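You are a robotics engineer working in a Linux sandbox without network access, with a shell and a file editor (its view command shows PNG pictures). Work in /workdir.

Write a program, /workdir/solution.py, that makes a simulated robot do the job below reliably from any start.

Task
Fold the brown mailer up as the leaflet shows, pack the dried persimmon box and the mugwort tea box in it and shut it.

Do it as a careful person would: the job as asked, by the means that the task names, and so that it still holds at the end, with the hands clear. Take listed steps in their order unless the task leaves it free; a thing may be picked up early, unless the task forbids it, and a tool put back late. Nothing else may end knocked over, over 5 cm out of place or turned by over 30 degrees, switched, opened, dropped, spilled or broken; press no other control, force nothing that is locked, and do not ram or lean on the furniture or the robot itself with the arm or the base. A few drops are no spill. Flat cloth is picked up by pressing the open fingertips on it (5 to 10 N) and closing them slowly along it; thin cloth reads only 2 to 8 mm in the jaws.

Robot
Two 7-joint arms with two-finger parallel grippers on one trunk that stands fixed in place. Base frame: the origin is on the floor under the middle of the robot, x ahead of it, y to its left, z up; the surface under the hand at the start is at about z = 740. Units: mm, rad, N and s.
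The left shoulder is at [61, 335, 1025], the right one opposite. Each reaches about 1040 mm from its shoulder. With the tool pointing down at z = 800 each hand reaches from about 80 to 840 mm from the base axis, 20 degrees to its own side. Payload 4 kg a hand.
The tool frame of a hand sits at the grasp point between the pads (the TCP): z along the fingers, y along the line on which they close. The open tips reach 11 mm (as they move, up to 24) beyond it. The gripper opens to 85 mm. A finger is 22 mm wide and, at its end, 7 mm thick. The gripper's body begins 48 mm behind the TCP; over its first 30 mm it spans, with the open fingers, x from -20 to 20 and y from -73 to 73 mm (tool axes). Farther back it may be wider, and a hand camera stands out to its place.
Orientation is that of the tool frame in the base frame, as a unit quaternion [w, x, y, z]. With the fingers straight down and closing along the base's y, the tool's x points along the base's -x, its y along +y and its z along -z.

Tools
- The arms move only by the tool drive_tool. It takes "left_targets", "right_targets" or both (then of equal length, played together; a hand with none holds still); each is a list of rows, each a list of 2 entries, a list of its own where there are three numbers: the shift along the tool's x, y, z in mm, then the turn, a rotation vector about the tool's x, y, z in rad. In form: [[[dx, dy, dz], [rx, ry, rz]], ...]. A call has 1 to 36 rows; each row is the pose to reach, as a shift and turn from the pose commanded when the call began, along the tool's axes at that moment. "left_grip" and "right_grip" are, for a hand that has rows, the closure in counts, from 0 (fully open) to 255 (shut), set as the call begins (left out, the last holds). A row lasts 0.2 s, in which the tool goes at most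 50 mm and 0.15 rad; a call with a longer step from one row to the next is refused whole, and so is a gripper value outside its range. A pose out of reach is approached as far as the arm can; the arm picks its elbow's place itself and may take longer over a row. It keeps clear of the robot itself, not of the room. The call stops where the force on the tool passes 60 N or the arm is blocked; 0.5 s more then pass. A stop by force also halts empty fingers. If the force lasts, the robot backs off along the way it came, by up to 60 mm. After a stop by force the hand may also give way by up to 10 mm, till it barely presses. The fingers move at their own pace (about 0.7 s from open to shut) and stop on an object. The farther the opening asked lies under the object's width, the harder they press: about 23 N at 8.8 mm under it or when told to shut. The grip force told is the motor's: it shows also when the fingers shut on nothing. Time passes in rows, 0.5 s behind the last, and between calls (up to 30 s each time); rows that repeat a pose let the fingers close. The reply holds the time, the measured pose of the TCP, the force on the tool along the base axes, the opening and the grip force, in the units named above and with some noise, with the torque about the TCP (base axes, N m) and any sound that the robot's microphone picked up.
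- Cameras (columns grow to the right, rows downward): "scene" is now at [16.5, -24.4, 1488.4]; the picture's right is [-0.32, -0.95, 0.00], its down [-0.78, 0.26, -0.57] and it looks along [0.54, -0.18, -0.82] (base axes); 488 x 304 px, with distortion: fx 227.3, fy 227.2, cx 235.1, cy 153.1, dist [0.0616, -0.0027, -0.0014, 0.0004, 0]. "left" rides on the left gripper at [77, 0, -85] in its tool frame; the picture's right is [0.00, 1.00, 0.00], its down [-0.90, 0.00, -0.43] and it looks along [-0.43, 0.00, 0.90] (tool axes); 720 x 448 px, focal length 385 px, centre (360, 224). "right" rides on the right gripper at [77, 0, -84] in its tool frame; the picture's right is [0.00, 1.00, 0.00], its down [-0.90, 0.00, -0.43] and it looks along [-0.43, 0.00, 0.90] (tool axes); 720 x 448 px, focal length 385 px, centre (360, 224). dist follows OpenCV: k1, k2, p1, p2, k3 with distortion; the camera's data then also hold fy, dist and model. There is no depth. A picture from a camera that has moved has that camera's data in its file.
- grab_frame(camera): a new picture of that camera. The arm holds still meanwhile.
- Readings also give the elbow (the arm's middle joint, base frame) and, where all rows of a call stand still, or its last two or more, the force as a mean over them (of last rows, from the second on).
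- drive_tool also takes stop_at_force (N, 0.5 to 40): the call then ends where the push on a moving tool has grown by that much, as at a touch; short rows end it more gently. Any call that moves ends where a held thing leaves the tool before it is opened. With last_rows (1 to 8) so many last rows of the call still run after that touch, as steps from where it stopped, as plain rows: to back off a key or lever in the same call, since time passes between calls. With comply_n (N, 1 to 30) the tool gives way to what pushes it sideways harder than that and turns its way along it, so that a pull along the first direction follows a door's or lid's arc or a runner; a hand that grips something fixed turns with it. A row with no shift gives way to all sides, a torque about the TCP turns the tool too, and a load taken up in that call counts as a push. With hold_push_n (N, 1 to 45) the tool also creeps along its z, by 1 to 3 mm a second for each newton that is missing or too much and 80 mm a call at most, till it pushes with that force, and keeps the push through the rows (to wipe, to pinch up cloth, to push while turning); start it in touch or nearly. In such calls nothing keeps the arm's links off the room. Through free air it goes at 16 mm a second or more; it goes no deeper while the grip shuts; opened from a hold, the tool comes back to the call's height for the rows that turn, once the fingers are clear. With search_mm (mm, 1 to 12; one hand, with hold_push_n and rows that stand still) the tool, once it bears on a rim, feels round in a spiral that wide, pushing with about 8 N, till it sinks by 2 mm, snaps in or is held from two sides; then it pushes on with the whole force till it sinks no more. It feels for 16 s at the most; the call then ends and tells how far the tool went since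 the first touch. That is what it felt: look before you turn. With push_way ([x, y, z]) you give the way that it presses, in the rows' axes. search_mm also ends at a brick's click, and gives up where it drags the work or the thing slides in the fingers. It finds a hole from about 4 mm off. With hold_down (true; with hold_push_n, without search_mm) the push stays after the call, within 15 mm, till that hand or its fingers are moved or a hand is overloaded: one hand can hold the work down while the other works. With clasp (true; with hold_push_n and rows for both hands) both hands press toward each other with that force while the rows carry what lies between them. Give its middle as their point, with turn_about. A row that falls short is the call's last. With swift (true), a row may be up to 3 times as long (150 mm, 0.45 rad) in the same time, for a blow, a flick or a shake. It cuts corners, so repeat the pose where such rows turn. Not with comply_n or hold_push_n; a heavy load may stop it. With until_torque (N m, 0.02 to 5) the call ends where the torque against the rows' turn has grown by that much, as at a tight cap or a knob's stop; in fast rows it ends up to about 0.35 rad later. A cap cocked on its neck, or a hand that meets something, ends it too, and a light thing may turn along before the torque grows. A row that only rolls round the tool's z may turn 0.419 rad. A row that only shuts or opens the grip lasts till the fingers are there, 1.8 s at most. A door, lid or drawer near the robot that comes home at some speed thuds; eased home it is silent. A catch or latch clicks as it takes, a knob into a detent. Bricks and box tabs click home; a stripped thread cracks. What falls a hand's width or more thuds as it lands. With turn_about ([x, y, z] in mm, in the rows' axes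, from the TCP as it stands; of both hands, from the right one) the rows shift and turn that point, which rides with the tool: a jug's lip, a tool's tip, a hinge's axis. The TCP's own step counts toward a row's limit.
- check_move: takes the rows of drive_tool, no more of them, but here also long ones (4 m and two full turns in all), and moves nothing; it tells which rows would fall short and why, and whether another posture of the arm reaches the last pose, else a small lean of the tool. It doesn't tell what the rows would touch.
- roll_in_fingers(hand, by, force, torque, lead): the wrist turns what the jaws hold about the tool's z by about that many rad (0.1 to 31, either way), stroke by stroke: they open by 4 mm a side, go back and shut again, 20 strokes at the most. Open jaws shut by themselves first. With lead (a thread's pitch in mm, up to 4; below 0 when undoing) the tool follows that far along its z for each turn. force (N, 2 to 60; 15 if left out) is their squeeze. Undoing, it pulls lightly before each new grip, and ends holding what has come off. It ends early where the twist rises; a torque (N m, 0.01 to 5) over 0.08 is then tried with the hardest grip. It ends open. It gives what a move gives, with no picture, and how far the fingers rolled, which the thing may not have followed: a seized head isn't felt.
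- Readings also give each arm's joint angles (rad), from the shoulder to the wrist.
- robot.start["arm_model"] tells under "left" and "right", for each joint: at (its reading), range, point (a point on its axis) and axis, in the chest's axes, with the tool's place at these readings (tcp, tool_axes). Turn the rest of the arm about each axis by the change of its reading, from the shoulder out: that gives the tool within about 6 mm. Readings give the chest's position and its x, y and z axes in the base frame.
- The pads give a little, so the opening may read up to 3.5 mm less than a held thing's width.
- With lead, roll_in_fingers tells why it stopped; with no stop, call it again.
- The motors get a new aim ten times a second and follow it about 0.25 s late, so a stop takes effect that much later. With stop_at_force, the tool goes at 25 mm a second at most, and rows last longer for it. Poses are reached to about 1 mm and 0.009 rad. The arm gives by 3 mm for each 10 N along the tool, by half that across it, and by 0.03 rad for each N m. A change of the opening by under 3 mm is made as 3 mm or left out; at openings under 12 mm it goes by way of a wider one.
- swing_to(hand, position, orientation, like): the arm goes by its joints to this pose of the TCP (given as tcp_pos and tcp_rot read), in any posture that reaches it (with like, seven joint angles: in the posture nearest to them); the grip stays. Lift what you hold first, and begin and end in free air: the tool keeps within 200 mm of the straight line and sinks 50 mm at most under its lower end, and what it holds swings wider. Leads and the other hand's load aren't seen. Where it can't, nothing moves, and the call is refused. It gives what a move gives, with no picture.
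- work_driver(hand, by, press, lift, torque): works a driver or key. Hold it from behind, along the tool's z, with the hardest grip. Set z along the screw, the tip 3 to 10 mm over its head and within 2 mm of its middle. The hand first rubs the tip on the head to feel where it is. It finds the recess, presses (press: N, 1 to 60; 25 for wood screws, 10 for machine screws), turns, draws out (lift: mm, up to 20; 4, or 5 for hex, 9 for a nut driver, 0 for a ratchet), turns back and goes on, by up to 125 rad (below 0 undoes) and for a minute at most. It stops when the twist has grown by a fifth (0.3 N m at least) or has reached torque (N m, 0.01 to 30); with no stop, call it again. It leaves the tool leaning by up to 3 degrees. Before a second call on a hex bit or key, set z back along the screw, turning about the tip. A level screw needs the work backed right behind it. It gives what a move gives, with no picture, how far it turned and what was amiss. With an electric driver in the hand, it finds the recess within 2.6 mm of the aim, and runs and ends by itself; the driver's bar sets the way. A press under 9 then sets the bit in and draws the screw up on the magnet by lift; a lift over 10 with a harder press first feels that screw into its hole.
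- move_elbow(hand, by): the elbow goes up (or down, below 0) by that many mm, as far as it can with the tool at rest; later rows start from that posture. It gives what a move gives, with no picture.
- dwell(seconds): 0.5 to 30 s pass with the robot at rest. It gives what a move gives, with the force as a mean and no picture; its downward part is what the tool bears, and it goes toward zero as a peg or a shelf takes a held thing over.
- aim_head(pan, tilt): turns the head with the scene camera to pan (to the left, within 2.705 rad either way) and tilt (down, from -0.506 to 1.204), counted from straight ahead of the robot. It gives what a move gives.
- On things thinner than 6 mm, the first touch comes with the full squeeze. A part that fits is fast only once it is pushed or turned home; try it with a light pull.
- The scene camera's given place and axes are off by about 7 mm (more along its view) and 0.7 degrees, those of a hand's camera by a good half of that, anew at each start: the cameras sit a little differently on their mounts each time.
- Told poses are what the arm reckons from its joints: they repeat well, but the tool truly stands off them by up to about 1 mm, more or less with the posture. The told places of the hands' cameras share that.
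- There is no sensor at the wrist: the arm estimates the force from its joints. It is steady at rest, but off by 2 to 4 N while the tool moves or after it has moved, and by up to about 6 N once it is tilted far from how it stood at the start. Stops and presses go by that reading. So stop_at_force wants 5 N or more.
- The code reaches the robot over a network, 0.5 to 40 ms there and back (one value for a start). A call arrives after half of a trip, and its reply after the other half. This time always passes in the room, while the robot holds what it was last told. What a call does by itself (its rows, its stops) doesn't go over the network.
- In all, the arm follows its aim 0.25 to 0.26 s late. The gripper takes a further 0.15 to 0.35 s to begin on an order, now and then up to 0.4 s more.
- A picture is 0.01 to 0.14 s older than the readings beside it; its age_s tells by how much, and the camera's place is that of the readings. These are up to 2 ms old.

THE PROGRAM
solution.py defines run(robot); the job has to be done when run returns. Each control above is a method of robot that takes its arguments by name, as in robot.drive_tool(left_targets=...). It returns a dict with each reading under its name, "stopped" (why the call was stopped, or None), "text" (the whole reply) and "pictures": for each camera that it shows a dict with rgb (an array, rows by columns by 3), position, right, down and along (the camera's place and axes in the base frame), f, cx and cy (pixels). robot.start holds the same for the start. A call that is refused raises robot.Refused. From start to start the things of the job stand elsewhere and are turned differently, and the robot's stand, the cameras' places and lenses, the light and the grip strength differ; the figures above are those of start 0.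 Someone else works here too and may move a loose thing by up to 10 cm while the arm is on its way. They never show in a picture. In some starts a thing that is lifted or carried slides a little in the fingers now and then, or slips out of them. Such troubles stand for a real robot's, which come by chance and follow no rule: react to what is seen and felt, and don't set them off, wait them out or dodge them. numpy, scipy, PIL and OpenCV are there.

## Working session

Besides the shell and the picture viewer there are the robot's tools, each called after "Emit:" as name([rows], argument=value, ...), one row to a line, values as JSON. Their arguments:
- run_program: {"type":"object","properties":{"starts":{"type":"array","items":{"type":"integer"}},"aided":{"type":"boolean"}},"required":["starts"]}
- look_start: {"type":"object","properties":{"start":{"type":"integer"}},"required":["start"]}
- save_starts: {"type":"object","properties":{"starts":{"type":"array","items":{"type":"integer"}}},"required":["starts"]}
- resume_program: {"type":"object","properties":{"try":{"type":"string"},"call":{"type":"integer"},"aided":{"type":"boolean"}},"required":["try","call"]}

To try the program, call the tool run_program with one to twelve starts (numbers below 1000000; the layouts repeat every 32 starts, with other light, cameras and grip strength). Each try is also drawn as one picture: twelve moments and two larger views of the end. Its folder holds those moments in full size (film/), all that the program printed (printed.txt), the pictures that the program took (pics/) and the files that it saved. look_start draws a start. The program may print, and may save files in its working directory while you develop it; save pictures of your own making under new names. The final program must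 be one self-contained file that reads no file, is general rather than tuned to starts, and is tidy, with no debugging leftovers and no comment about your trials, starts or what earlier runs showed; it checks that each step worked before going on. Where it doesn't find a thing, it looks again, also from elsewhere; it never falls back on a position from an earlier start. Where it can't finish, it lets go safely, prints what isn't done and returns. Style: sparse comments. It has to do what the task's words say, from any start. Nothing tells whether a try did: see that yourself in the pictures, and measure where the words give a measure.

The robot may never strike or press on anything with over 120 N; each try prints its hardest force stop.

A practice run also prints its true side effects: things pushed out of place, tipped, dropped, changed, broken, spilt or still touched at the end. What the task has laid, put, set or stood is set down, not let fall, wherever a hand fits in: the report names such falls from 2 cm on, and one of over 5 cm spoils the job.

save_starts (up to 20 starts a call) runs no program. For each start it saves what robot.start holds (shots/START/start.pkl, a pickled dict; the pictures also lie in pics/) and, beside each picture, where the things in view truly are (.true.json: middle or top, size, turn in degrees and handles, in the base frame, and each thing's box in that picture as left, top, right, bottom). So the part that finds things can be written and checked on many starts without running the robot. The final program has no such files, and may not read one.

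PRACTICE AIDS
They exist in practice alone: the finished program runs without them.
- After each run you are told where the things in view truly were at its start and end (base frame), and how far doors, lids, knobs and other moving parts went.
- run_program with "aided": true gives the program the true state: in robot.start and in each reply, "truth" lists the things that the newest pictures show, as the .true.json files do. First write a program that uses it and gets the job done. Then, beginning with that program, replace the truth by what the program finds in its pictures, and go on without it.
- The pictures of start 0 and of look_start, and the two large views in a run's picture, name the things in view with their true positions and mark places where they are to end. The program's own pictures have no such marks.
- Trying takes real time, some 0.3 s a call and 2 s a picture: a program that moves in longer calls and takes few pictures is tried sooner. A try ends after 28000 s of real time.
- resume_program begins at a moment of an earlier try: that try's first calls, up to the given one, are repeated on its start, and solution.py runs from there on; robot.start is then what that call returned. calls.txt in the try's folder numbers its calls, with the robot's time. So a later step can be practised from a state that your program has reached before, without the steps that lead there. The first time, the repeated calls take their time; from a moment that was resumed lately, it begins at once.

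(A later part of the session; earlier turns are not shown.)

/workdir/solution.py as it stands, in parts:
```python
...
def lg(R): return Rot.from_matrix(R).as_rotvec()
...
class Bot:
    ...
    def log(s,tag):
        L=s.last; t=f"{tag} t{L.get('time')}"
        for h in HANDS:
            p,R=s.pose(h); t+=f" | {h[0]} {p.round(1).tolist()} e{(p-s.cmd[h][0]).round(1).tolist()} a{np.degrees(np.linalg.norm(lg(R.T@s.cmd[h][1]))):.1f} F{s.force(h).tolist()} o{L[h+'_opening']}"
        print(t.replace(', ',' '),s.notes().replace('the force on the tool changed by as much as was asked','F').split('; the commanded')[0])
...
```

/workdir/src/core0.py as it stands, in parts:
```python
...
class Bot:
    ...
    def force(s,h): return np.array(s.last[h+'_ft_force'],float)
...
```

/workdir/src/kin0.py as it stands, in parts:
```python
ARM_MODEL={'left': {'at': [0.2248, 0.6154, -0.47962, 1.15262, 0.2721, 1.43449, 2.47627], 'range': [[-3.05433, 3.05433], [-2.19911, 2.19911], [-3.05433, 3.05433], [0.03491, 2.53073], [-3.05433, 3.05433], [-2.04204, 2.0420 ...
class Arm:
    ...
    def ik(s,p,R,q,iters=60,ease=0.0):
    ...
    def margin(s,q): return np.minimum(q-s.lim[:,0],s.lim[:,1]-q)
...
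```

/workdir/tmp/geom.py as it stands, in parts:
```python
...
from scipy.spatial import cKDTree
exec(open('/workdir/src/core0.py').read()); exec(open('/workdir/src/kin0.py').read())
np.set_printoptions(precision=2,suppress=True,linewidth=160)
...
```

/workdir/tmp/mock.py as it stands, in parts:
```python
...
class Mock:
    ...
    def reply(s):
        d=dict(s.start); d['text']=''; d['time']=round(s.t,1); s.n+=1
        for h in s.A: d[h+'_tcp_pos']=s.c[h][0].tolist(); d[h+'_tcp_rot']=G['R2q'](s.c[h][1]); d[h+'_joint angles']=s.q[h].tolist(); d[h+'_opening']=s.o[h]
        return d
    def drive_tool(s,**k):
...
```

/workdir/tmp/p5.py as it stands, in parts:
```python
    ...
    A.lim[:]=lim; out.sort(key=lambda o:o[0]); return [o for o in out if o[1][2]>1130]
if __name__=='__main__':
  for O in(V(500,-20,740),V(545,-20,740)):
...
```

```bash
cd /workdir; cat runs/015_start14/printed.txt; mkdir -p dev; cat > src/a_core.py <<'E'
"""Folds a roll-end mailer from its flat blank, packs two small boxes in it and shuts it."""
import cv2
import numpy as np
from scipy.spatial.transform import Rotation

LEFT, RIGHT = 1, -1
HAND = {LEFT: 'left', RIGHT: 'right'}


class Failed(Exception):
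    pass


# ---------------------------------------------------------------- geometry

def vec(*a):
    return np.array(a, float)


def unit(v):
    return np.asarray(v, float) / np.linalg.norm(v)


def sin(deg):
    return np.sin(np.radians(deg))


def cos(deg):
    return np.cos(np.radians(deg))


def turn(x=0.0, y=0.0, z=0.0):
    """Rotation matrix of a rotation vector given in degrees."""
    return Rotation.from_rotvec([x, y, z], degrees=True).as_matrix()


def rotvec(R):
    return Rotation.from_matrix(R).as_rotvec()


DOWN = np.diag([-1.0, 1.0, -1.0])


def attitude(roll=0.0, tilt=0.0, lean=0.0):
    """Tool pointing down, rolled, then tipped toward +y by tilt and toward +x by lean."""
    return turn(x=tilt, y=-lean) @ turn(z=roll) @ DOWN


def attitude_angles(R):
    """Inverse of attitude, with the roll in the range that the wrist can pass through."""
    axis = np.cross([0, 0, -1], R[:, 2])
    size = np.linalg.norm(axis)
    tip = axis / max(size, 1e-9) * np.degrees(np.arctan2(size, -R[2, 2]))
    flat = turn(*tip).T @ R @ DOWN
    roll = np.degrees(np.arctan2(flat[1, 0], flat[0, 0]))
    return vec((roll + 50) % 360 - 50, tip[0], -tip[1])


def tip_reach(opening):
    """How far the fingertips stand beyond the TCP."""
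    return np.sqrt(57.5 ** 2 - (opening / 2 - 5.7) ** 2) - 33


def counts(opening):
    return int(np.clip(round(255 * (1 - opening / 85.2)), 0, 255))


class Frame:
    """A place on the table: x toward the lid, y to the left, z up from the table top."""

    def __init__(self, x, y, yaw, z=740.0):
        self.origin, self.yaw, self.R = vec(x, y, z), yaw, turn(z=yaw)

    def point(self, p):
        return self.origin + np.asarray(p, float) @ self.R.T

    def local(self, p):
        return (np.asarray(p, float) - self.origin) @ self.R

    def pose(self, p, R, tool_point=(0, 0, 0)):
        """The TCP pose that brings a point of the tool to p."""
        return self.point(p - R @ np.asarray(tool_point, float)), self.R @ R

    def tip(self, p, R, opening=0.0):
        return self.pose(vec(*p), R, (0, 0, tip_reach(opening)))

    def low_tip(self, p, R):
        """Like tip for shut fingers, but the height is that of their lowest corner."""
        return self.tip(vec(*p) + [0, 0, 11 * abs(R[2, 0]) + 7.5 * abs(R[2, 1])], R)


# ---------------------------------------------------------------- motion

class Arms:
    """Drives both hands through absolute poses and keeps track of what was commanded."""

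    def __init__(self, robot):
        self.robot, self.reply = robot, robot.start
        self.goal = {side: self.pose(side) for side in HAND}

    def read(self, side, name):
        return np.array(self.reply[f'{HAND[side]}_{name}'], float)

    def pose(self, side):
        w, x, y, z = self.read(side, 'tcp_rot')
        return self.read(side, 'tcp_pos'), Rotation.from_quat([x, y, z, w]).as_matrix()

    def lag(self, side):
        """How far something holds the hand off its commanded place."""
        return self.pose(side)[0] - self.goal[side][0]

    @staticmethod
    def between(a, b):
        (p0, R0), (p1, R1) = a, b
        change = rotvec(R0.T @ R1)
        if np.linalg.norm(change) < 0.7:
            return (lambda t: (p0 + t * (p1 - p0), R0 @ Rotation.from_rotvec(t * change).as_matrix()),
                    np.linalg.norm(change))
        a0, a1 = attitude_angles(R0), attitude_angles(R1)
        at = lambda t: (p0 + t * (p1 - p0), attitude(*(a0 + t * (a1 - a0))))
        steps = [np.linalg.norm(rotvec(at(t)[1].T @ at(t + 0.1)[1])) for t in np.arange(10) / 10]
        return at, 10 * max(steps)

    def rows(self, ways, step):
        ways = {side: [self.goal[side], *way] for side, way in ways.items()}
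        rows = {side: [] for side in ways}
        for i in range(1, max(map(len, ways.values()))):
            legs = {s: (w[min(i - 1, len(w) - 1)], w[min(i, len(w) - 1)]) for s, w in ways.items()}
            paths = {s: self.between(*leg) for s, leg in legs.items()}
            n = max(max(np.linalg.norm(b[0] - a[0]) / step, paths[s][1] / 0.14) for s, (a, b) in legs.items())
            n = max(1, int(np.ceil(n - 1e-6)))
            for side, (at, _) in paths.items():
                rows[side] += [at(k / n) for k in range(1, n + 1)]
        return rows

    def move(self, ways, step=45.0, opening=None, rest=0, **options):
        """Plays a list of poses for each hand in ways; step is the most mm for a row."""
        rows = {side: r + r[-1:] * rest for side, r in self.rows(ways, step).items()}
        for first in range(0, len(next(iter(rows.values()))), 36):
            call = dict(options)
            for side, all_rows in rows.items():
                p0, R0 = self.goal[side]
                part = all_rows[first:first + 36]
                call[f'{HAND[side]}_targets'] = [[((p - p0) @ R0).tolist(), rotvec(R0.T @ R).tolist()]
                                                 for p, R in part]
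                if opening and side in opening and first == 0:
                    call[f'{HAND[side]}_grip'] = counts(opening[side])
            self.reply = self.robot.drive_tool(**call)
            short = 'out of reach' in self.reply['text'] or 'short by' in self.reply['text']
            for side, all_rows in rows.items():
                cut = short or self.reply['stopped']
                self.goal[side] = self.pose(side) if cut else all_rows[first:first + 36][-1]
            if short:
                raise Failed('a pose is out of reach')
            if self.reply['stopped']:
                if 'stop_at_force' in options:
                    return False
                raise Failed(f"a move was stopped ({self.reply['stopped']})")
        return True

    def go(self, side, *way, opening=None, **options):
        return self.move({side: way}, opening=None if opening is None else {side: opening}, **options)

    def grip(self, side, opening):
        self.go(side, self.goal[side], opening=opening)

    def shifted(self, side, by):
        p, R = self.goal[side]
        return p + by, R

    def backed(self, side, mm):
        p, R = self.goal[side]
        return p - mm * R[:, 2], R

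    def wait(self, seconds):
        self.reply = self.robot.dwell(seconds=seconds)

E
cat > src/b_model.py <<'E'

# ---------------------------------------------------------------- the blank

CARD = 2.6
MID = CARD / 2
FLOOR_X, FLOOR_Y, EAR_Y, WING_Y = 59.0, 98.3, 95.0, 87.0
LID_X, TUCK_X, TOP_Y, INNER_Y, EDGE_Y = 122.4, 237.0, 161.3, 168.2, 230.3


def oblong(x0, x1, y0, y1):
    return [(x0, y0), (x1, y0), (x1, y1), (x0, y1)]


def panels():
    """Name: parent, a point on its crease, the crease's axis and its outline, all as the blank lies flat."""
    out = {
        'floor': (None, None, None, oblong(-FLOOR_X, FLOOR_X, -FLOOR_Y, FLOOR_Y)),
        'front': ('floor', (-FLOOR_X, 0), (0, 1, 0), oblong(-121.5, -FLOOR_X, -EAR_Y, EAR_Y)),
        'back': ('floor', (FLOOR_X, 0), (0, -1, 0), oblong(FLOOR_X, LID_X, -EAR_Y, EAR_Y)),
        'lid': ('back', (LID_X, 0), (0, -1, 0), oblong(LID_X, TUCK_X, -WING_Y, WING_Y)),
        'tuck': ('lid', (TUCK_X, 0), (0, -1, 0), [(TUCK_X, -82.5), (272, -82.5), (287, -76), (293.5, -61),
                                                  (293.5, 61), (287, 76), (272, 82.5), (TUCK_X, 82.5)]),
    }
    ear = [(61.5, EAR_Y), (120, EAR_Y), (118, 126), (107, 147.5), (61.5, 147.5)]
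    wing = [(124.4, WING_Y), (229, WING_Y), (211, 141.5), (173, 141.5), (152, 128), (137, 115), (127, 100)]
    for s in HAND:
        for name, parent, y, outline in (
                ('front ear', 'front', EAR_Y, [(-x, y) for x, y in ear[::-1]]),
                ('back ear', 'back', EAR_Y, ear),
                ('wing', 'lid', WING_Y, wing),
                ('outer', 'floor', FLOOR_Y, oblong(-FLOOR_X, FLOOR_X, FLOOR_Y, TOP_Y)),
                ('top', ('outer', s), TOP_Y, oblong(-56, 56, TOP_Y, INNER_Y)),
                ('inner', ('top', s), INNER_Y, [(-56, INNER_Y), (56, INNER_Y), (53, EDGE_Y), (-53, EDGE_Y)])):
            out[name, s] = (parent, (0, s * y), (s, 0, 0), [(a, s * b) for a, b in outline][::s])
    return out


PANELS = panels()


def placed(name, angles):
    """Rotation and shift that take a panel from the flat blank to where these fold angles put it."""
    parent, point, axis, _ = PANELS[name]
    if parent is None:
        return np.eye(3), np.zeros(3)
    R0, t0 = placed(parent, angles)
    R, p = turn(*(vec(*axis) * angles.get(name, 0.0))), vec(*point, MID)
    return R0 @ R, R0 @ (p - R @ p) + t0


def carried(name, angles, p, R=np.eye(3)):
    """A point and an attitude that ride on a panel."""
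    Rp, t = placed(name, angles)
    return Rp @ vec(*p) + t, Rp @ R

E
cat > dev/hooks.py <<'E'

# ---- dev hooks
import json
def things(o):
    t=o['truth']
    if isinstance(t,dict): t=t.get('things',t)
    return {x['name'].replace('brown mailer ',''):x for x in t}
def ang(o):
    if 'truth' not in o: return ''
    T=things(o); m=T.get('brown mailer')
    return ' '.join(f"{''.join(w[0] for w in n.split())}={t['now']:.0f}" for n,t in sorted(T.items()) if 'now' in t and abs(t['now'])>0.9)+(f" M{m['centre']} {m['yaw']+90} {m['tilt']}".replace('.0','') if m else '')
def true_frame(o):
    T=things(o); m=T['brown mailer']; A=[(0,0)]; B=[m['centre'][:2]]
    flat=lambda *n:all(k in T and abs(T[k]['now'])<3 for k in n)
    for n,p in(('front wall',(-59,0)),('back wall',(59,0)),('left outer wall',(0,98.3)),('right outer wall',(0,-98.3))):
        if n in T: A.append(p); B.append(T[n]['pivot'][:2])
    for n,s in(('left',1),('right',-1)):
        if flat(n+' outer wall',n+' wall top'):
            A.append((0,161.3*s)); B.append(T[n+' wall top']['pivot'][:2])
            if n+' inner wall' in T: A.append((0,168.2*s)); B.append(T[n+' inner wall']['pivot'][:2])
    A=np.array(A,float); B=np.array(B,float)
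    if len(A)<3: return Frame(m['centre'][0],m['centre'][1],m['yaw']+90)
    a=(A-A.mean(0))@[1,1j]; c=(B-B.mean(0))@[1,1j]; z=(c*a.conj()).sum(); z/=abs(z)
    t=B.mean(0)@[1,1j]-z*(A.mean(0)@[1,1j]); return Frame(t.real,t.imag,np.degrees(np.angle(z)))
class Logged:
    def __init__(s,r): s.r=r; s.start=r.start; s.Refused=r.Refused; s.n=0; s.job=None; s.f=open('log.txt','w')
    def __getattr__(s,name):
        fn=getattr(s.r,name)
        def call(**k):
            import sys
            o=fn(**k); s.n+=1; fr=sys._getframe(1)
            while fr and (fr.f_code.co_name in('move','go','grip','wait','<lambda>')): fr=fr.f_back
            t=f"{s.n} {fr.f_code.co_name[:12]}:{fr.f_lineno} t{o.get('time')}"
            for sd,h in HAND.items():
                if h+'_tcp_pos' not in o or (name=='drive_tool' and h+'_targets' not in k) or name in('grab_frame','check_move'): continue
                w,x,y,z=o[h+'_tcp_rot']; R=Rotation.from_quat([x,y,z,w]).as_matrix(); p=np.array(o[h+'_tcp_pos'])+R[:,2]*tip_reach(max(0,min(85,o[h+'_opening'])))
                F=getattr(s.job,'box',None); p=F.local(p) if F else p
                t+=f" {h[0].upper()}{p.round(1).tolist()} F{np.round(o[h+'_ft_force']).astype(int).tolist()} o{o[h+'_opening']:.0f}".replace(', ',' ')
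            note=' / '.join(l for l in o.get('text','').split('\n') if l and not l.startswith(('time','left_','right_','chest','head')))
            s.f.write(t+' '+ang(o)+' '+note[:260]+' ## '+str(o.get('left_joint angles'))+str(o.get('right_joint angles'))+'\n'); s.f.flush()
            return o
        return call
E
cat > mk.sh <<'E'
#!/bin/bash
cd /workdir; cat src/[a-z]_*.py dev/hooks.py > solution.py; cat >> solution.py
E
cat > lg.sh <<'E'
#!/bin/bash
# lg.sh [from [to]] : log of the newest run, without joints
d=$(ls -d /workdir/runs/* | tail -1); [ -n "$D" ] && d=$(ls -d /workdir/runs/$D*)
f=$(find $d -name log.txt); sed 's/ ##.*//' $f | awk -v a=${1:-0} -v b=${2:-9999} '$1>=a && $1<=b' | cut -c1-${W:-200}
E
chmod +x lg.sh
```

```text
131.1 0 68.7
130.3 6 76.0
131.2 10 77.3
130.6 20 77.3
130.2 30 77.3
130.9 30 77.4
130.3 61 77.4
130.7 61 77.4
77.3
77.3
77.3
```

```bash
cd /workdir; cat > src/m_job.py <<'E'

# ---------------------------------------------------------------- the job

class Job:
    def __init__(self, robot):
        self.arms = Arms(robot)
        self.box = None

    def locate(self):
        self.box = true_frame(self.arms.reply)

    def press(self, side, x, y, R, give=15.0):
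        """Holds the card down with shut fingertips; the arm's give makes the force."""
        self.arms.go(side, self.box.low_tip((x, y, 10), R))
        self.arms.go(side, self.box.low_tip((x, y, CARD - give), R), step=7)

    def let_go(self, side, up=35.0):
        self.arms.go(side, self.arms.shifted(side, (0, 0, up)), step=12)

    def square_up(self, goal):
        arms = self.arms
        attitudes = {LEFT: attitude(20), RIGHT: attitude(180)}

        def tips(box, z):
            return {s: [(box.point((30, s * 195, z + tip_reach(0))), R)] for s, R in attitudes.items()}

        self.locate()
        arms.move(tips(self.box, 60), opening={LEFT: 0, RIGHT: 0})
        for _ in range(4):
            box = self.box
            if np.linalg.norm(box.origin - goal.origin) < 5 and abs(box.yaw - goal.yaw) < 2:
                return
            arms.move(tips(box, 9))
            arms.move(tips(box, -3), step=6)
            far = max(np.linalg.norm(a[0][0] - b[0][0]) for a, b in zip(tips(box, 0).values(), tips(goal, 0).values()))
            n = int(far // 25) + 1
            stops = [Frame(*(box.origin + t * (goal.origin - box.origin))[:2], box.yaw + t * (goal.yaw - box.yaw))
                     for t in np.linspace(0, 1 + 3 / far, n + 1)[1:]]
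            arms.move({s: [tips(f, -3)[s][0] for f in stops] for s in HAND}, step=13)
            arms.move(tips(goal, 20), step=12)
            self.locate()

    def peel(self, side, R, x, crease, radius, angle):
        """Lifts a flat flap by friction: the finger's back pushes on its free edge and follows it round."""
        def at(a, r, z=0.0):
            return self.box.low_tip((x, side * (crease + r * cos(a) + 7.5), z + r * sin(a)), R)

        self.arms.go(side, at(0, radius + 9, 8))
        self.arms.go(side, at(0, radius + 8, -1.5), at(0, radius - 7, -1.0), step=4)
        self.arms.go(side, *(at(a, radius - 7, 0.5) for a in np.linspace(0, angle, int(angle / 5) + 1)[1:]))
        self.arms.go(side, at(angle, radius + 8, 2), step=8)

    def raise_back(self):
        arms, box = self.arms, self.box
        peeling, holding = attitude(180, lean=10), attitude(20, lean=22)
        arms.move({LEFT: [box.low_tip((192, 45, 50), holding)], RIGHT: [box.low_tip((188, -160, 50), peeling)]})
        self.press(LEFT, 192, 45, holding)
        self.peel(RIGHT, peeling, 188, WING_Y, 54.5, 75)
        self.let_go(LEFT)

        def wing(back, lid, fold, depth=0.0, opening=CARD):
            angles = {'back': back, 'lid': lid, ('wing', RIGHT): fold}
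            p, R = carried(('wing', RIGHT), angles, (190, -123 + depth, MID), attitude(180, tilt=90))
            return box.tip(p, R, opening)

        holding = attitude(0, lean=42)
        arms.move({LEFT: [box.low_tip((-35, 10, 40), holding)],
                   RIGHT: [box.tip((190, -165, 75), attitude(180, tilt=30)), wing(0, 0, 34, -35, 24)]},
                  opening={RIGHT: 24})
        self.press(LEFT, -35, 10, holding)
        arms.go(RIGHT, wing(0, 0, 34), step=10)
        arms.grip(RIGHT, 0)
        knots = np.array([(0, 0, 34), (15, 0, 25), (30, 0, 15), (60, -8, 0), (90, -20, -5), (112, -30, -10), (133, -35, -12)])
        for a, b in zip(knots, knots[1:]):
            arms.go(RIGHT, *(wing(*(a + t * (b - a))) for t in np.arange(1, 6) / 5))
        arms.wait(7)
        a, b = knots[-1], vec(80, -15, 5)
        arms.go(RIGHT, *(wing(*(a + t * (b - a))) for t in np.arange(1, 9) / 8))
        arms.grip(RIGHT, 30)
        arms.go(RIGHT, arms.backed(RIGHT, 60), step=20)
        self.let_go(LEFT)

    def raise_front(self):
        arms, box = self.arms, self.box
        holding, R = attitude(0, tilt=-20), attitude(180, lean=31)

        def nose(x, z):
            return box.pose(vec(x, -55, z), R, (11, 0, tip_reach(0)))

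        def under(a):
            return nose(-FLOOR_X - 59.5 * cos(a) + 18 * cos(59), MID + 59.5 * sin(a) - 18 * sin(59))

        def behind(a, r=44.0):
            return nose(-FLOOR_X - r * cos(a) - MID * sin(a), MID + r * sin(a) - MID * cos(a))

        arms.move({LEFT: [box.low_tip((15, 55, 50), holding)],
                   RIGHT: [box.tip((0, -230, 150), attitude(180, tilt=40)), nose(-128, 50)]}, opening={RIGHT: 0})
        self.press(LEFT, 15, 55, holding)
        arms.go(RIGHT, nose(-128, -15), step=20)
        arms.go(RIGHT, *(under(a) for a in range(0, 56, 7)), *(behind(a) for a in range(64, 137, 8)), step=6)
        arms.wait(7)
        arms.go(RIGHT, *(behind(a) for a in (120, 100, 80)), nose(-100, 60), step=15)

E
./mk.sh <<'E'
def run(robot):
    robot=Logged(robot); j=Job(robot); robot.job=j
    j.square_up(Frame(505,-20,0)); j.raise_back(); j.locate(); j.raise_front()
E
cat > tmp/mock.py <<'E'
import sys,os,pickle,numpy as np,json
np.set_printoptions(precision=2,suppress=True,linewidth=150)
G={}; exec(open('/workdir/src/core0.py').read(),G); exec(open('/workdir/src/kin0.py').read(),G)
class Mock:
    class Refused(Exception): pass
    def __init__(s,n):
        s.start=pickle.load(open(f'/workdir/shots/{n}/start.pkl','rb')); th={}
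        s.A={h:G['Arm'](G['ARM_MODEL'][h]) for h in('left','right')}
        s.q={h:np.array(s.start[h+'_joint angles']) for h in s.A}; s.n=0; s.t=0
        s.c={h:(np.array(s.start[h+'_tcp_pos']),G['q2R'](s.start['%s_tcp_rot'%h])) for h in s.A}; s.o={h:85. for h in s.A}; s.hook=None
    def reply(s):
        d=dict(s.start); d['text']=''; d['stopped']=None; d['time']=round(s.t,1); s.n+=1
        for h in s.A: d[h+'_tcp_pos']=s.c[h][0].tolist(); d[h+'_tcp_rot']=G['R2q'](s.c[h][1]); d[h+'_joint angles']=s.q[h].tolist(); d[h+'_opening']=s.o[h]
        return d
    def where(s):
        fr=sys._getframe(2)
        while fr.f_code.co_name in('move','go','grip','wait','call','press','let_go'): fr=fr.f_back
        return f'{fr.f_code.co_name}:{fr.f_lineno}'
    def drive_tool(s,**k):
        n=max(len(k.get(h+'_targets',[])) for h in s.A); s.t+=0.5+0.2*n; base=dict(s.c); worst={h:(9,0) for h in s.A}
        for h in s.A:
            if h+'_grip' in k: s.o[h]=85*(1-k[h+'_grip']/255)
        for i in range(n):
            for h in s.A:
                if h+'_targets' not in k: continue
                d,w=k[h+'_targets'][i]; p0,R0=base[h]; new=(p0+R0@d,R0@G['rv'](w))
                assert np.linalg.norm(new[0]-s.c[h][0])<50 and np.linalg.norm(G['lg'](new[1].T@s.c[h][1]))<0.15,s.where()
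                s.c[h]=new; s.q[h],e=s.A[h].ik(*s.c[h],s.q[h],24,0.15); m=s.A[h].margin(s.q[h])
                worst[h]=min(worst[h],(m.min() if e<1 else -1,int(m.argmin())+1))
            if s.hook: s.hook(s,s.where())
        for h in s.A:
            if worst[h][0]<0.12: print('!!!',s.n+1,s.where(),h,'margin %.2f joint %d'%worst[h],s.c[h][0],s.q[h])
        return s.reply()
    def dwell(s,seconds): s.t+=seconds; return s.reply()
    def __getattr__(s,n): return lambda **k:s.reply()
def load():
    ns={'__name__':'sol'}; exec(compile(open('/workdir/solution.py').read(),'solution.py','exec'),ns); return ns
if __name__=='__main__':
    os.chdir('/tmp'); ns=load(); m=Mock(int(sys.argv[1])); x,y=map(float,sys.argv[2:4]); ns['true_frame']=lambda o:ns['Frame'](x,y,0)
    ns['run'](m); print('calls',m.n,'time',round(m.t))
E
python3 tmp/mock.py 4 505 -20 | head -20
```

```text
!!! 1 square_up:260 right margin -1.00 joint 6 [ 535.   -215.    824.22] [-0.35  1.64 -1.98  1.64  1.61  1.98  3.05]
!!! 2 raise_back:288 right margin -1.00 joint 7 [ 688.79 -180.    815.76] [-0.24  1.44 -1.62  1.21  1.6   1.56  3.05]
!!! 5 peel:280 right margin -1.00 joint 7 [ 688.79 -178.    773.76] [-0.24  1.47 -1.53  1.23  1.61  1.47  3.05]
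!!! 6 peel:281 right margin -1.00 joint 7 [ 688.79 -162.    764.76] [-0.21  1.47 -1.5   1.22  1.6   1.45  3.05]
!!! 7 peel:282 right margin -1.00 joint 7 [ 688.79 -126.79  812.14] [-0.13  1.44 -1.59  1.14  1.6   1.55  3.05]
!!! 8 peel:283 right margin -1.00 joint 7 [ 688.79 -130.68  828.13] [-0.13  1.42 -1.62  1.13  1.6   1.58  3.05]
!!! 10 raise_back:299 right margin -1.00 joint 7 [ 695.   -185.89  794.51] [-0.33  1.99 -2.6   0.85  1.58  1.73  3.05]
!!! 13 raise_back:303 right margin -1.00 joint 7 [ 695.   -157.02  775.04] [-0.32  2.04 -2.55  0.96  1.63  1.64  3.05]
!!! 14 raise_back:304 right margin -1.00 joint 7 [ 695.   -157.02  775.04] [-0.33  2.06 -2.55  0.98  1.62  1.62  3.05]
!!! 15 raise_back:307 right margin -1.00 joint 7 [ 683.94 -161.68  799.83] [-0.37  2.19 -2.68  1.16  1.59  1.56  3.05]
!!! 16 raise_back:307 right margin -1.00 joint 2 [ 669.64 -165.28  820.32] [-0.6   2.17 -2.25  1.22  1.19  1.27  0.13]
!!! 17 raise_back:307 right margin 0.06 joint 2 [ 637.32 -167.33  849.48] [-0.7   2.03 -1.82  1.12  0.52  1.21  0.9 ]
!!! 26 raise_front:328 right margin 0.10 joint 4 [355.1  -75.   805.09] [ 1.33  0.58  0.34  2.38 -1.33 -0.29  0.29]
calls 33 time 70
```

```bash
cd /workdir; python3 - <<'E'
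import re
s=open('src/a_core.py').read()
s=s.replace('''def attitude(roll=0.0, tilt=0.0, lean=0.0):
    """Tool pointing down, rolled, then tipped toward +y by tilt and toward +x by lean."""
    return turn(x=tilt, y=-lean) @ turn(z=roll) @ DOWN


def attitude_angles(R):''','''def attitude(side, roll=0.0, tilt=0.0, lean=0.0):
    """Tool down with its camera toward the robot, rolled, then pointed inward by tilt and ahead by lean."""
    return turn(x=-side * tilt, y=-lean) @ turn(z=side * roll) @ DOWN


def attitude_angles(side, R):''')
s=s.replace("roll = np.degrees(np.arctan2(flat[1, 0], flat[0, 0]))\n    return vec((roll + 50) % 360 - 50, tip[0], -tip[1])","roll = side * np.degrees(np.arctan2(flat[1, 0], flat[0, 0]))\n    return vec((roll + 50) % 360 - 50, -side * tip[0], -tip[1])")
s=s.replace("def between(a, b):","def between(side, a, b):").replace("attitude_angles(R0), attitude_angles(R1)","attitude_angles(side, R0), attitude_angles(side, R1)").replace("attitude(*(a0","attitude(side, *(a0").replace("self.between(*leg)","self.between(s, *leg)")
open('src/a_core.py','w').write(s)
s=open('src/m_job.py').read()
s=s.replace("attitude(180","attitude(RIGHT, 180").replace("attitude(20","attitude(LEFT, 20").replace("attitude(0, tilt=-20","attitude(LEFT, 0, tilt=20").replace("attitude(0, lean","attitude(LEFT, 0, lean")
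open('src/m_job.py','w').write(s)
E
cat > run1.py <<'E'
def run(robot):
    robot=Logged(robot); j=Job(robot); robot.job=j
    j.square_up(Frame(505,-20,0)); j.raise_back(); j.locate(); j.raise_front()
E
./mk.sh < run1.py; python3 tmp/mock.py 4 505 -20 | head -20; python3 tmp/mock.py 4 555 0 | head
```

```text
!!! 26 raise_front:328 right margin 0.10 joint 4 [355.1  -75.   805.09] [ 1.26  0.58  0.25  2.38 -1.36 -0.34  0.32]
calls 33 time 70
calls 49 time 87
```

Emit:
run_program(starts=[4], aided=true)

```text
start 4: the program ran to its end; ended at 93 s after 45 calls; force stops 0; side effects: parcel is still touched; picture: runs/018_start4/film.png
truly, at the start (base frame, mm): brown mailer middle [569.0, -169.0, 741.0], turned -45.0 degrees; dried persimmon box middle [643.0, 215.0, 750.0], turned -99.0 degrees; brown mailer inside top [572.0, -166.0, 743.0], turned -45.0 degrees; mugwort tea box middle [680.0, -475.0, 749.0], turned -90.0 degrees; brown mailer left inner wall middle [428.0, -28.0, 741.0], turned to 0.0 degrees (shut 90.0, open 0.0); brown mailer left wall top middle [452.0, -52.0, 741.0], turned to 0.0 degrees (shut 90.0, open 0.0); brown mailer left outer wall middle [477.0, -77.0, 741.0], turned to -0.0 degrees (shut 90.0, open 0.0); brown mailer left back ear middle [546.0, -20.0, 741.0], turned to 0.0 degrees (shut 90.0, open 0.0); brown mailer left front ear middle [420.0, -146.0, 741.0], turned to -0.0 degrees (shut 90.0, open 0.0); brown mailer front wall middle [505.0, -233.0, 741.0], turned to 0.0 degrees (shut 90.0, open 0.0); brown mailer right front ear middle [592.0, -317.0, 741.0], turned to -0.0 degrees (shut 90.0, open 0.0); brown mailer left lid wing middle [618.0, 37.0, 741.0], turned to 0.0 degrees (shut 90.0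, open 0.0); brown mailer right outer wall middle [661.0, -260.0, 741.0], turned to -0.0 degrees (shut 90.0, open 0.0); brown mailer back wall middle [633.0, -104.0, 741.0], turned to -0.0 degrees (shut 90.0, open 0.0); brown mailer right wall top middle [686.0, -285.0, 741.0], turned to 0.0 degrees (shut 90.0, open 0.0); brown mailer right inner wall middle [710.0, -309.0, 741.0], turned to 0.0 degrees (shut 90.0, open 0.0)
truly, at the end (base frame, mm): brown mailer middle [515.0, -25.0, 741.0], turned -87.0 degrees; dried persimmon box middle [643.0, 215.0, 750.0], turned -99.0 degrees; brown mailer inside top [519.0, -25.0, 743.0], turned -87.0 degrees; mugwort tea box middle [680.0, -475.0, 749.0], turned -90.0 degrees; brown mailer left outer wall middle [508.0, 105.0, 742.0], turned to 0.3 degrees (shut 90.0, open 0.0); brown mailer left back ear middle [581.0, 100.0, 768.0], turned to 0.1 degrees (shut 90.0, open 0.0); brown mailer back wall middle [588.0, -21.0, 770.0], turned to 63.4 degrees (shut 90.0, open 0.0); brown mailer front wall middle [446.0, -29.0, 771.0], turned to 71.4 degrees (shut 90.0, open 0.0); brown mailer left front ear middle [440.0, 92.0, 770.0], turned to 0.1 degrees (shut 90.0, open 0.0); brown mailer left wall top middle [506.0, 140.0, 742.0], turned to -0.2 degrees (shut 90.0, open 0.0); brown mailer right front ear middle [452.0, -150.0, 770.0], turned to 0.1 degrees (shut 90.0, open 0.0); brown mailer left lid wing middle [622.0, 91.0, 850.0], turned to 0.1 degrees (shut 90.0, open 0.0); brown mailer left inner wall middle [505.0, 174.0, 742.0], turned to 0.2 degrees (shut 90.0, open 0.0); brown mailer lid middle [628.0, -19.0, 849.0], turned to -0.3 degrees (shut 90.0, open 0.0); brown mailer right outer wall middle [521.0, -155.0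, 742.0], turned to 0.0 degrees (shut 90.0, open 0.0); brown mailer right wall top middle [523.0, -190.0, 742.0], turned to -0.1 degrees (shut 90.0, open 0.0)
truly, parts that move: brown mailer left inner wall turns from 90 (shut) to 0 (open) degrees: 0 at the start, 0 to 0.2 on the way, 0.2 at the end; brown mailer left wall top turns from 90 (shut) to 0 (open) degrees: 0 at the start, -0.2 to 0 on the way, -0.2 at the end; brown mailer left outer wall turns from 90 (shut) to 0 (open) degrees: -0 at the start, -0 to 0.4 on the way, 0.3 at the end; brown mailer left back ear turns from 90 (shut) to 0 (open) degrees: 0 at the start, 0 to 0.1 on the way, 0.1 at the end; brown mailer left front ear turns from 90 (shut) to 0 (open) degrees: -0 at the start, -0 to 0.1 on the way, 0.1 at the end; brown mailer front wall turns from 90 (shut) to 0 (open) degrees: 0 at the start, 0 to 122.7 on the way, 71.4 at the end; brown mailer right front ear turns from 90 (shut) to 0 (open) degrees: -0 at the start, -0 to 0.1 on the way, 0.1 at the end; brown mailer left lid wing turns from 90 (shut) to 0 (open) degrees: 0 at the start, 0 to 0.1 on the way, 0.1 at the end
```

```bash
cd /workdir; ./lg.sh
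```

```text
1 square_up:260 t5.2 L[29.6 195.4 59.8] F[2 0 1] o0 R[30.0 -194.7 60.3] F[0 0 0] o0  M[569, -169, 741] 45 0 left joints allow a turn about the tool's z of: [1.745, -5.934] / right joints allow a turn 
2 square_up:265 t6.3 L[29.8 195.2 8.7] F[0 -1 2] o0 R[29.7 -194.7 8.8] F[1 -1 0] o0  M[569, -169, 741] 45 0 left joints allow a turn about the tool's z of: [1.745, -5.934] / right joints allow a turn 
3 square_up:266 t7.3 L[29.7 195.0 2.7] F[-2 2 12] o0 R[30.0 -195.5 3.1] F[-2 -2 10] o0  M[569, -169, 742] 45 0 left joints allow a turn about the tool's z of: [1.745, -5.934] / right joints allow a tu
4 square_up:271 t12.2 L[219.0 265.7 -0.0] F[-2 -4 8] o0 R[-56.1 -8.4 3.1] F[3 -2 10] o0  M[497, -56, 742] 12 0 left joints allow a turn about the tool's z of: [1.396, -6.283] / right joints allow a tu
5 square_up:272 t13.1 L[219.5 266.7 19.5] F[0 -1 0] o0 R[-56.8 -9.1 20.7] F[1 0 0] o0  M[497, -55, 742] 12 0 left joints allow a turn about the tool's z of: [1.396, -6.283] / right joints allow a turn
6 square_up:265 t14.1 L[30.1 195.6 9.4] F[1 -1 1] o0 R[30.0 -194.1 9.0] F[0 0 2] o0  M[497, -55, 742] 12 0 left joints allow a turn about the tool's z of: [1.571, -6.283] / right joints allow a turn a
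7 square_up:266 t15.0 L[30.1 194.9 2.6] F[-2 1 12] o0 R[30.0 -195.6 2.9] F[-3 -1 14] o0  M[497, -55, 742] 12 0 left joints allow a turn about the tool's z of: [1.571, -6.283] / right joints allow a tu
8 square_up:271 t16.7 L[86.5 215.4 2.8] F[-4 -5 11] o0 R[6.6 -164.4 3.1] F[4 -4 11] o0  M[503, -27, 742] 3 0 left joints allow a turn about the tool's z of: [1.396, -6.283] / right joints allow a turn
9 square_up:272 t17.6 L[85.4 216.7 19.9] F[0 0 1] o0 R[4.0 -164.3 20.2] F[0 0 -1] o0  M[503, -27, 742] 3 0 left joints allow a turn about the tool's z of: [1.396, -6.283] / right joints allow a turn a
10 square_up:265 t18.4 L[29.3 195.4 8.3] F[1 -1 0] o0 R[30.5 -195.1 8.5] F[1 -1 2] o0  M[503, -27, 742] 3 0 left joints allow a turn about the tool's z of: [1.396, -6.283] / right joints allow a turn 
11 square_up:266 t19.3 L[29.6 195.4 2.6] F[-2 2 12] o0 R[30.0 -195.4 2.9] F[-4 -4 13] o0  M[503, -27, 742] 3 0 left joints allow a turn about the tool's z of: [1.396, -6.283] / right joints allow a tu
12 square_up:271 t20.2 L[43.4 198.2 2.7] F[-5 -3 11] o0 R[25.9 -191.0 3.0] F[4 -3 10] o0  M[507, -22, 742] 1 0 left joints allow a turn about the tool's z of: [1.396, -6.283] / right joints allow a tu
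13 square_up:272 t21.2 L[41.1 199.7 19.4] F[0 -1 0] o0 R[23.2 -189.9 20.0] F[0 -2 1] o0  M[506, -21, 742] 0 0 left joints allow a turn about the tool's z of: [1.396, -6.283] / right joints allow a tur
14 raise_back:288 t22.7 L[192.4 45.8 54.6] F[2 0 0] o0 R[188.3 -159.9 51.3] F[0 -1 1] o0  M[506, -21, 742] 0 0 left joints allow a turn about the tool's z of: [1.396, -5.934] / right joints allow a tu
15 press:246 t23.6 L[192.3 45.4 13.7] F[1 0 1] o0  M[506, -21, 742] 0 0 left joints allow a turn about the tool's z of: [1.396, -5.934]
16 press:247 t25.0 L[194.2 43.6 6.5] F[-6 2 20] o0  M[508, -22, 742] 0 0 left joints allow a turn about the tool's z of: [1.396, -5.934]
17 peel:280 t25.8 R[187.5 -158.3 9.6] F[-1 0 0] o0  M[508, -22, 742] 0 0 right joints allow a turn about the tool's z of: [3.316, -4.014]
18 peel:281 t27.8 R[188.2 -146.5 2.2] F[-1 -6 5] o0  M[508, -22, 742] 0 0 right joints allow a turn about the tool's z of: [3.316, -4.014]
19 peel:282 t31.3 R[188.1 -109.3 52.4] F[-2 -5 8] o0 rlw=71 M[508, -22, 742] 0 0 right joints allow a turn about the tool's z of: [3.142, -4.014]
20 peel:283 t32.4 R[187.6 -110.8 64.2] F[1 2 2] o0 rlw=33 M[508, -22, 742] 0 0 right joints allow a turn about the tool's z of: [3.142, -4.014]
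21 let_go:250 t33.6 L[191.9 46.0 26.9] F[1 0 -1] o0 rlw=33 M[507, -21, 742] 0 0 left joints allow a turn about the tool's z of: [1.396, -5.934]
22 raise_back:299 t36.2 L[-35.2 9.6 47.3] F[0 1 1] o0 R[190.1 -146.2 41.3] F[-4 -2 1] o24 rlw=33 M[507, -21, 742] 0 0 left joints allow a turn about the tool's z of: [2.618, -2.443] / right joints all
23 press:246 t37.0 L[-34.5 10.5 17.8] F[2 1 1] o0 rlw=33 M[507, -21, 742] 0 0 left joints allow a turn about the tool's z of: [1.745, -6.283]
24 press:247 t38.3 L[-34.6 9.8 9.7] F[-5 6 32] o0 rlw=33 M[507, -21, 741] 0 0 left joints allow a turn about the tool's z of: [2.269, -6.283]
25 raise_back:303 t39.6 R[189.2 -116.9 21.2] F[-4 -3 2] o24 rlw=33 M[507, -21, 741] 0 0 right joints allow a turn about the tool's z of: [3.665, -3.316]
26 raise_back:304 t40.8 R[189.6 -116.3 21.5] F[-4 -4 3] o3 rlw=34 M[507, -21, 741] 0 0 right joints allow a turn about the tool's z of: [3.665, -3.316]
27 raise_back:307 t42.3 R[181.9 -119.1 49.3] F[-2 1 -4] o3 bw=12 l=3 rlw=26 M[507, -22, 742] 0 0 right joints allow a turn about the tool's z of: [4.014, -3.142]
28 raise_back:307 t43.8 R[168.8 -121.5 75.1] F[-2 0 -3] o3 bw=24 fw=2 l=5 rlw=17 M[507, -22, 743] 0 2 right joints allow a turn about the tool's z of: [4.538, -2.793]
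29 raise_back:307 t45.4 R[133.6 -123.5 109.5] F[0 -2 -4] o4 bw=55 fw=1 l=-2 rlw=3 M[507, -22, 742] 0 1 right joints allow a turn about the tool's z of: [4.887, -2.269]
30 raise_back:307 t46.9 R[87.0 -123.7 128.0] F[1 -2 -3] o5 bw=82 fw=1 l=-6 rlw=-2 M[507, -22, 742] 0 0 right joints allow a turn about the tool's z of: [5.236, -1.92]
31 raise_back:307 t48.4 R[54.0 -123.7 130.1] F[2 -4 4] o6 bw=100 fw=1 l=-10 rlw=-8 M[507, -22, 741] 0 0 right joints allow a turn about the tool's z of: [5.411, -1.745]
32 raise_back:307 t49.9 R[15.6 -123.2 121.7] F[0 -2 8] o6 bw=120 fw=1 l=-13 rlw=-10 M[507, -22, 741] 0 0 right joints allow a turn about the tool's z of: [5.934, -1.571]
33 raise_back:308 t57.5 L[-34.4 9.1 9.6] F[-4 6 33] o0 R[15.0 -123.3 121.5] F[0 -4 6] o6 bw=120 fw=1 l=-13 rlw=-10 M[507, -22, 741] 0 0 
34 raise_back:310 t59.6 R[96.6 -124.0 126.3] F[-2 -4 -4] o4 bw=77 fw=1 l=-10 rlw=6 M[507, -22, 742] 0 0 right joints allow a turn about the tool's z of: [5.236, -2.269]
35 raise_back:311 t61.3 R[96.4 -124.5 126.3] F[-4 -3 -1] o30 bw=66 fw=1 rlw=6 M[507, -22, 741] 0 0 right joints allow a turn about the tool's z of: [5.236, -2.269]
36 raise_back:312 t63.2 R[90.8 -183.1 128.4] F[-6 -3 -1] o30 bw=65 fw=1 rlw=8 M[508, -22, 741] 0 0 right joints allow a turn about the tool's z of: [5.236, -2.094]
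37 let_go:250 t64.3 L[-34.9 10.0 30.4] F[1 2 0] o0 bw=65 fw=1 rlw=8 M[507, -22, 741] 0 0 left joints allow a turn about the tool's z of: [1.571, -6.283]
38 raise_front:328 t70.4 L[14.8 54.8 52.8] F[1 -3 0] o0 R[-137.4 -55.8 43.6] F[-2 2 1] o0 bw=65 fw=1 M[507, -22, 741] 0 0 left joints allow a turn about the tool's z of: [1.222, -6.283] / right joints
39 press:246 t71.2 L[15.2 55.1 13.0] F[1 -2 1] o0 bw=65 fw=1 M[507, -22, 741] 0 0 left joints allow a turn about the tool's z of: [1.222, -6.283]
40 press:247 t72.5 L[15.1 54.7 3.1] F[-5 3 26] o0 bw=65 fw=1 M[508, -23, 741] 0 0 left joints allow a turn about the tool's z of: [1.222, -6.283]
41 raise_front:331 t74.0 R[-138.4 -55.3 -20.7] F[-2 0 2] o0 bw=65 fw=1 M[508, -23, 741] 0 0 right joints allow a turn about the tool's z of: [3.316, -2.967]
42 raise_front:332 t81.7 R[-45.9 -54.1 35.1] F[-5 2 4] o0 bw=63 fw=109 M[515, -25, 741] 3 0 right joints allow a turn about the tool's z of: [3.665, -5.411]
43 raise_front:332 t82.8 R[-37.5 -53.7 30.1] F[-4 2 5] o0 bw=63 fw=122 M[515, -25, 741] 3 0 right joints allow a turn about the tool's z of: [3.665, -5.411]
44 raise_front:333 t90.3 L[19.4 52.5 2.9] F[1 -1 23] o0 R[-37.3 -53.8 29.7] F[-3 2 4] o0 bw=63 fw=123 M[515, -25, 741] 3 0 
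45 raise_front:334 t92.6 R[-109.6 -55.6 54.0] F[0 1 -1] o0 bw=63 fw=71 M[515, -25, 741] 3 0 right joints allow a turn about the tool's z of: [3.491, -4.363]
```

```bash
cd /workdir; python3 - <<'E'
s=open('dev/hooks.py').read()
s=s.replace("'chest','head')))","'chest','head')) and 'joints allow' not in l)")
open('dev/hooks.py','w').write(s)
s=open('src/a_core.py').read()
s=s.replace("return turn(x=-side * tilt, y=-lean) @ turn(z=side * roll) @ DOWN","return turn(x=-side * tilt) @ turn(y=-lean) @ turn(z=side * roll) @ DOWN")
a=s.index("    axis = np.cross([0, 0, -1]"); b=s.index("def tip_reach")
s=s[:a]+'''    x, y, z = Rotation.from_matrix(R @ DOWN).as_euler('XYZ', degrees=True)
    return vec((side * z + 50) % 360 - 50, -side * x, -y)


'''+s[b:]
open('src/a_core.py','w').write(s)
s=open('src/m_job.py').read()
a=s.index("        def wing(back")
s=s[:a]+'''        def wing(back, lid, fold, twist=0.0, depth=0.0):
            angles = {'back': back, 'lid': lid, ('wing', RIGHT): fold}
            R = turn(y=twist) @ attitude(RIGHT, 180, tilt=90)
            return box.tip(*carried(('wing', RIGHT), angles, (190, -123 + depth, MID), R), CARD)

        def through(*knots):
            return [wing(*(vec(*a) + t * (vec(*b) - a))) for a, b in zip(knots, knots[1:]) for t in np.arange(1, 7) / 6]

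        holding = attitude(LEFT, 0, lean=44)
        arms.move({LEFT: [box.low_tip((-35, 10, 40), holding)],
                   RIGHT: [box.tip((190, -165, 75), attitude(RIGHT, 180, tilt=30)), wing(0, 0, 33, depth=-35)]},
                  opening={RIGHT: 24})
        self.press(LEFT, -35, 10, holding, 12)
        arms.go(RIGHT, wing(0, 0, 33), step=12)
        arms.grip(RIGHT, 0)
        most = (138, -12, -12, 14)
        arms.go(RIGHT, *through((0, 0, 33, 0), (30, 0, 15, 0), (65, -3, 0, 4), (100, -8, -8, 10), most))
        arms.wait(7)
        arms.go(RIGHT, *through(most, (108, -6, -6, 6), (78, 0, 4, 0)))
        arms.grip(RIGHT, 30)
        arms.go(RIGHT, arms.backed(RIGHT, 60), step=20)
        self.let_go(LEFT)

    def raise_front(self):
        arms, box = self.arms, self.box
        holding, R = attitude(LEFT, 0, tilt=25), attitude(RIGHT, 180, lean=40)

        def nose(x, z):
            return box.pose(vec(x, -22, z), R, (11, 0, tip_reach(0)))

        def under(a):
            overlap = 32 - a / 4
            return nose(-FLOOR_X - 62.5 * cos(a) + overlap * cos(50), 62.5 * sin(a) - overlap * sin(50))

        def behind(a, r=43.0):
            return nose(-FLOOR_X - r * cos(a) - MID * sin(a), MID + r * sin(a) - MID * cos(a))

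        arms.move({LEFT: [box.low_tip((15, 55, 50), holding)],
                   RIGHT: [box.tip((0, -230, 150), attitude(RIGHT, 180, tilt=40)), nose(-128, 50)]}, opening={RIGHT: 0})
        self.press(LEFT, 15, 55, holding)
        arms.go(RIGHT, nose(-128, -33), nose(-101, -33), step=20)
        arms.go(RIGHT, *(under(a) for a in range(0, 50, 7)), *(behind(a) for a in range(58, 143, 7)))
        arms.wait(7)
        arms.go(RIGHT, *(behind(a) for a in (120, 100, 80)), nose(-105, 60), step=15)

    def fold_ears(self, side):
        arms, box = self.arms, self.box
        R = attitude(side, 180, tilt=55)
        for end in (-1, 1):
            def at(inward, out):
                return box.tip((end * (65 - inward), side * (EAR_Y + out + 4.3), 32), R)

            def sweep(a):
                r = np.interp(a, (90, 150), (44, 42))
                if a <= 90:
                    return at(r * sin(a) - MID * cos(a) - 11, r * cos(a) + MID * sin(a))
                r = np.interp(a, (90, 150), (22, 43))
                return at(r * sin(a) - MID * cos(a) + 11, r * cos(a) + MID * sin(a))

            arms.go(side, at(-22, 75))
            arms.go(side, at(-22, 42), step=20)
            arms.go(side, *(sweep(a) for a in range(0, 151, 10)))
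            arms.wait(4)
            arms.go(side, at(34, -15), at(34, 75), step=20)

    def hold_floor(self, side):
        R = attitude(side, 270, tilt=15)
        self.arms.go(side, self.box.low_tip((-3, side * 170, 110), attitude(side, 240, tilt=30)),
                     self.box.low_tip((-3, side * 70, 85), R), self.box.low_tip((-3, side * 55, 40), R), opening=0)
        self.press(side, -3, side * 55, R)

    def roll_side(self, side):
        arms, box = self.arms, self.box
        upright = attitude(side)
        arms.go(side, box.tip((0, side * 260, 90), attitude(side, 90, tilt=20)), box.tip((0, side * 250, 50), upright), opening=0)

        def face(outer, knee, r):
            angles = {('outer', side): outer, ('top', side): knee / 2, ('inner', side): knee / 2}
            return carried(('inner', side), angles, (0, side * (INNER_Y + r), 0))[0]

        def edge(a, r):
            return box.tip(face(0, a, r) + (0, side * 7.5, 0.5), upright)

        arms.go(side, box.tip((0, side * (EDGE_Y + 17), 8), upright))
        arms.go(side, box.tip((0, side * (EDGE_Y + 16), -1.5), upright), box.tip((0, side * (EDGE_Y + 0.5), -1), upright), step=4)
        arms.go(side, *(edge(a, 55) for a in range(5, 91, 5)))
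        arms.go(side, *(edge(a, np.interp(a, (90, 120, 170), (55, 55, 55))) for a in range(98, 171, 8)))
        arms.wait(2)
        arms.go(side, *(edge(a, 57) for a in (150, 130, 110)), edge(90, 75), step=15)

        wide = 45.0

        def push(outer, knee, tilt=25.0, r=42.0, off=0.0):
            R = attitude(side, tilt=tilt)
            back = np.interp(outer + knee, (150, 160), (7.5, 0))
            p = face(outer, knee, r - 7.5 + back) + (0, side * off, 0)
            return box.pose(p, R, (0, -side * (wide / 2 + back), tip_reach(wide)))

        def straddle(opening, z, tilt=0.0):
            return box.pose(vec(0, side * (FLOOR_Y + MID + 0.3), z), attitude(side, tilt=tilt),
                            (0, side * opening / 2, tip_reach(opening)))

        start = push(0, 75, off=18)
        arms.go(side, (start[0] + (0, 0, 45), start[1]), opening=wide)
        arms.go(side, start, step=15)
        for knots in (((0, 75), (0, 100)), ((0, 100), (45, 108)), ((45, 108), (90, 115))):
            a, b = map(np.array, knots)
            arms.go(side, *(push(*(a + t * (b - a))) for t in np.arange(1, 9) / 8))
        arms.go(side, straddle(wide, 27, 5), step=4)
        for opening in (35, 25, 15):
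            arms.go(side, straddle(opening, 25), opening=opening, rest=1)
        arms.go(side, straddle(9.5, 25), opening=0, rest=3)
        arms.go(side, straddle(9.5, 25), opening=30, rest=2)
        arms.go(side, arms.shifted(side, (0, 0, 70)), step=20)

'''
open('src/m_job.py','w').write(s)
E
cat > run1.py <<'E'
def run(robot):
    robot=Logged(robot); j=Job(robot); robot.job=j
    j.locate(); j.raise_back(); j.locate(); j.raise_front(); j.locate()
    j.arms.go(RIGHT, j.box.tip((-110,-180,70),attitude(RIGHT,180,tilt=40,lean=10)))
    j.fold_ears(RIGHT); j.let_go(LEFT); j.arms.go(LEFT,j.box.tip((0,70,90),attitude(LEFT,0,tilt=25)),j.box.tip((-40,200,100),attitude(LEFT,60,tilt=25)),j.box.tip((-80,200,70),attitude(LEFT,180,tilt=50)))
    j.locate(); j.hold_floor(RIGHT); j.fold_ears(LEFT); j.locate()
    j.roll_side(LEFT)
E
./mk.sh < run1.py; python3 tmp/mock.py 4 505 -20 | head -20; python3 tmp/mock.py 4 555 0 | head
```

```text
!!! 20 raise_front:326 right margin 0.08 joint 4 [353.01 -42.   801.48] [ 0.96  0.73 -0.4   2.33 -1.41 -0.93  0.24]
!!! 27 run:449 right margin -1.00 joint 4 [ 390.79 -215.33  828.27] [-0.99  0.93 -1.04  2.35  0.32  0.15 -0.17]
calls 71 time 158
calls 71 time 158
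```

```bash
cd /workdir; sed -i 's|j.arms.go(RIGHT, j.box.tip((-110,-180,70),attitude(RIGHT,180,tilt=40,lean=10)))|j.arms.go(RIGHT, j.box.tip((-95,-70,95),attitude(RIGHT,180,tilt=10,lean=10)), j.box.tip((-87,-180,70),attitude(RIGHT,180,tilt=50)))|' run1.py; sed -i 's|RIGHT: \[box.tip((0, -230, 150), attitude(RIGHT, 180, tilt=40)), nose(-128, 50)\]|RIGHT: [box.tip((0, -200, 130), attitude(RIGHT, 180, tilt=35)), box.tip((-100, -70, 100), attitude(RIGHT, 180, lean=10)), nose(-128, 10)]|' src/m_job.py;  ./mk.sh < run1.py; python3 tmp/mock.py 4 505 -20 | head -20
```

```text
calls 71 time 158
```

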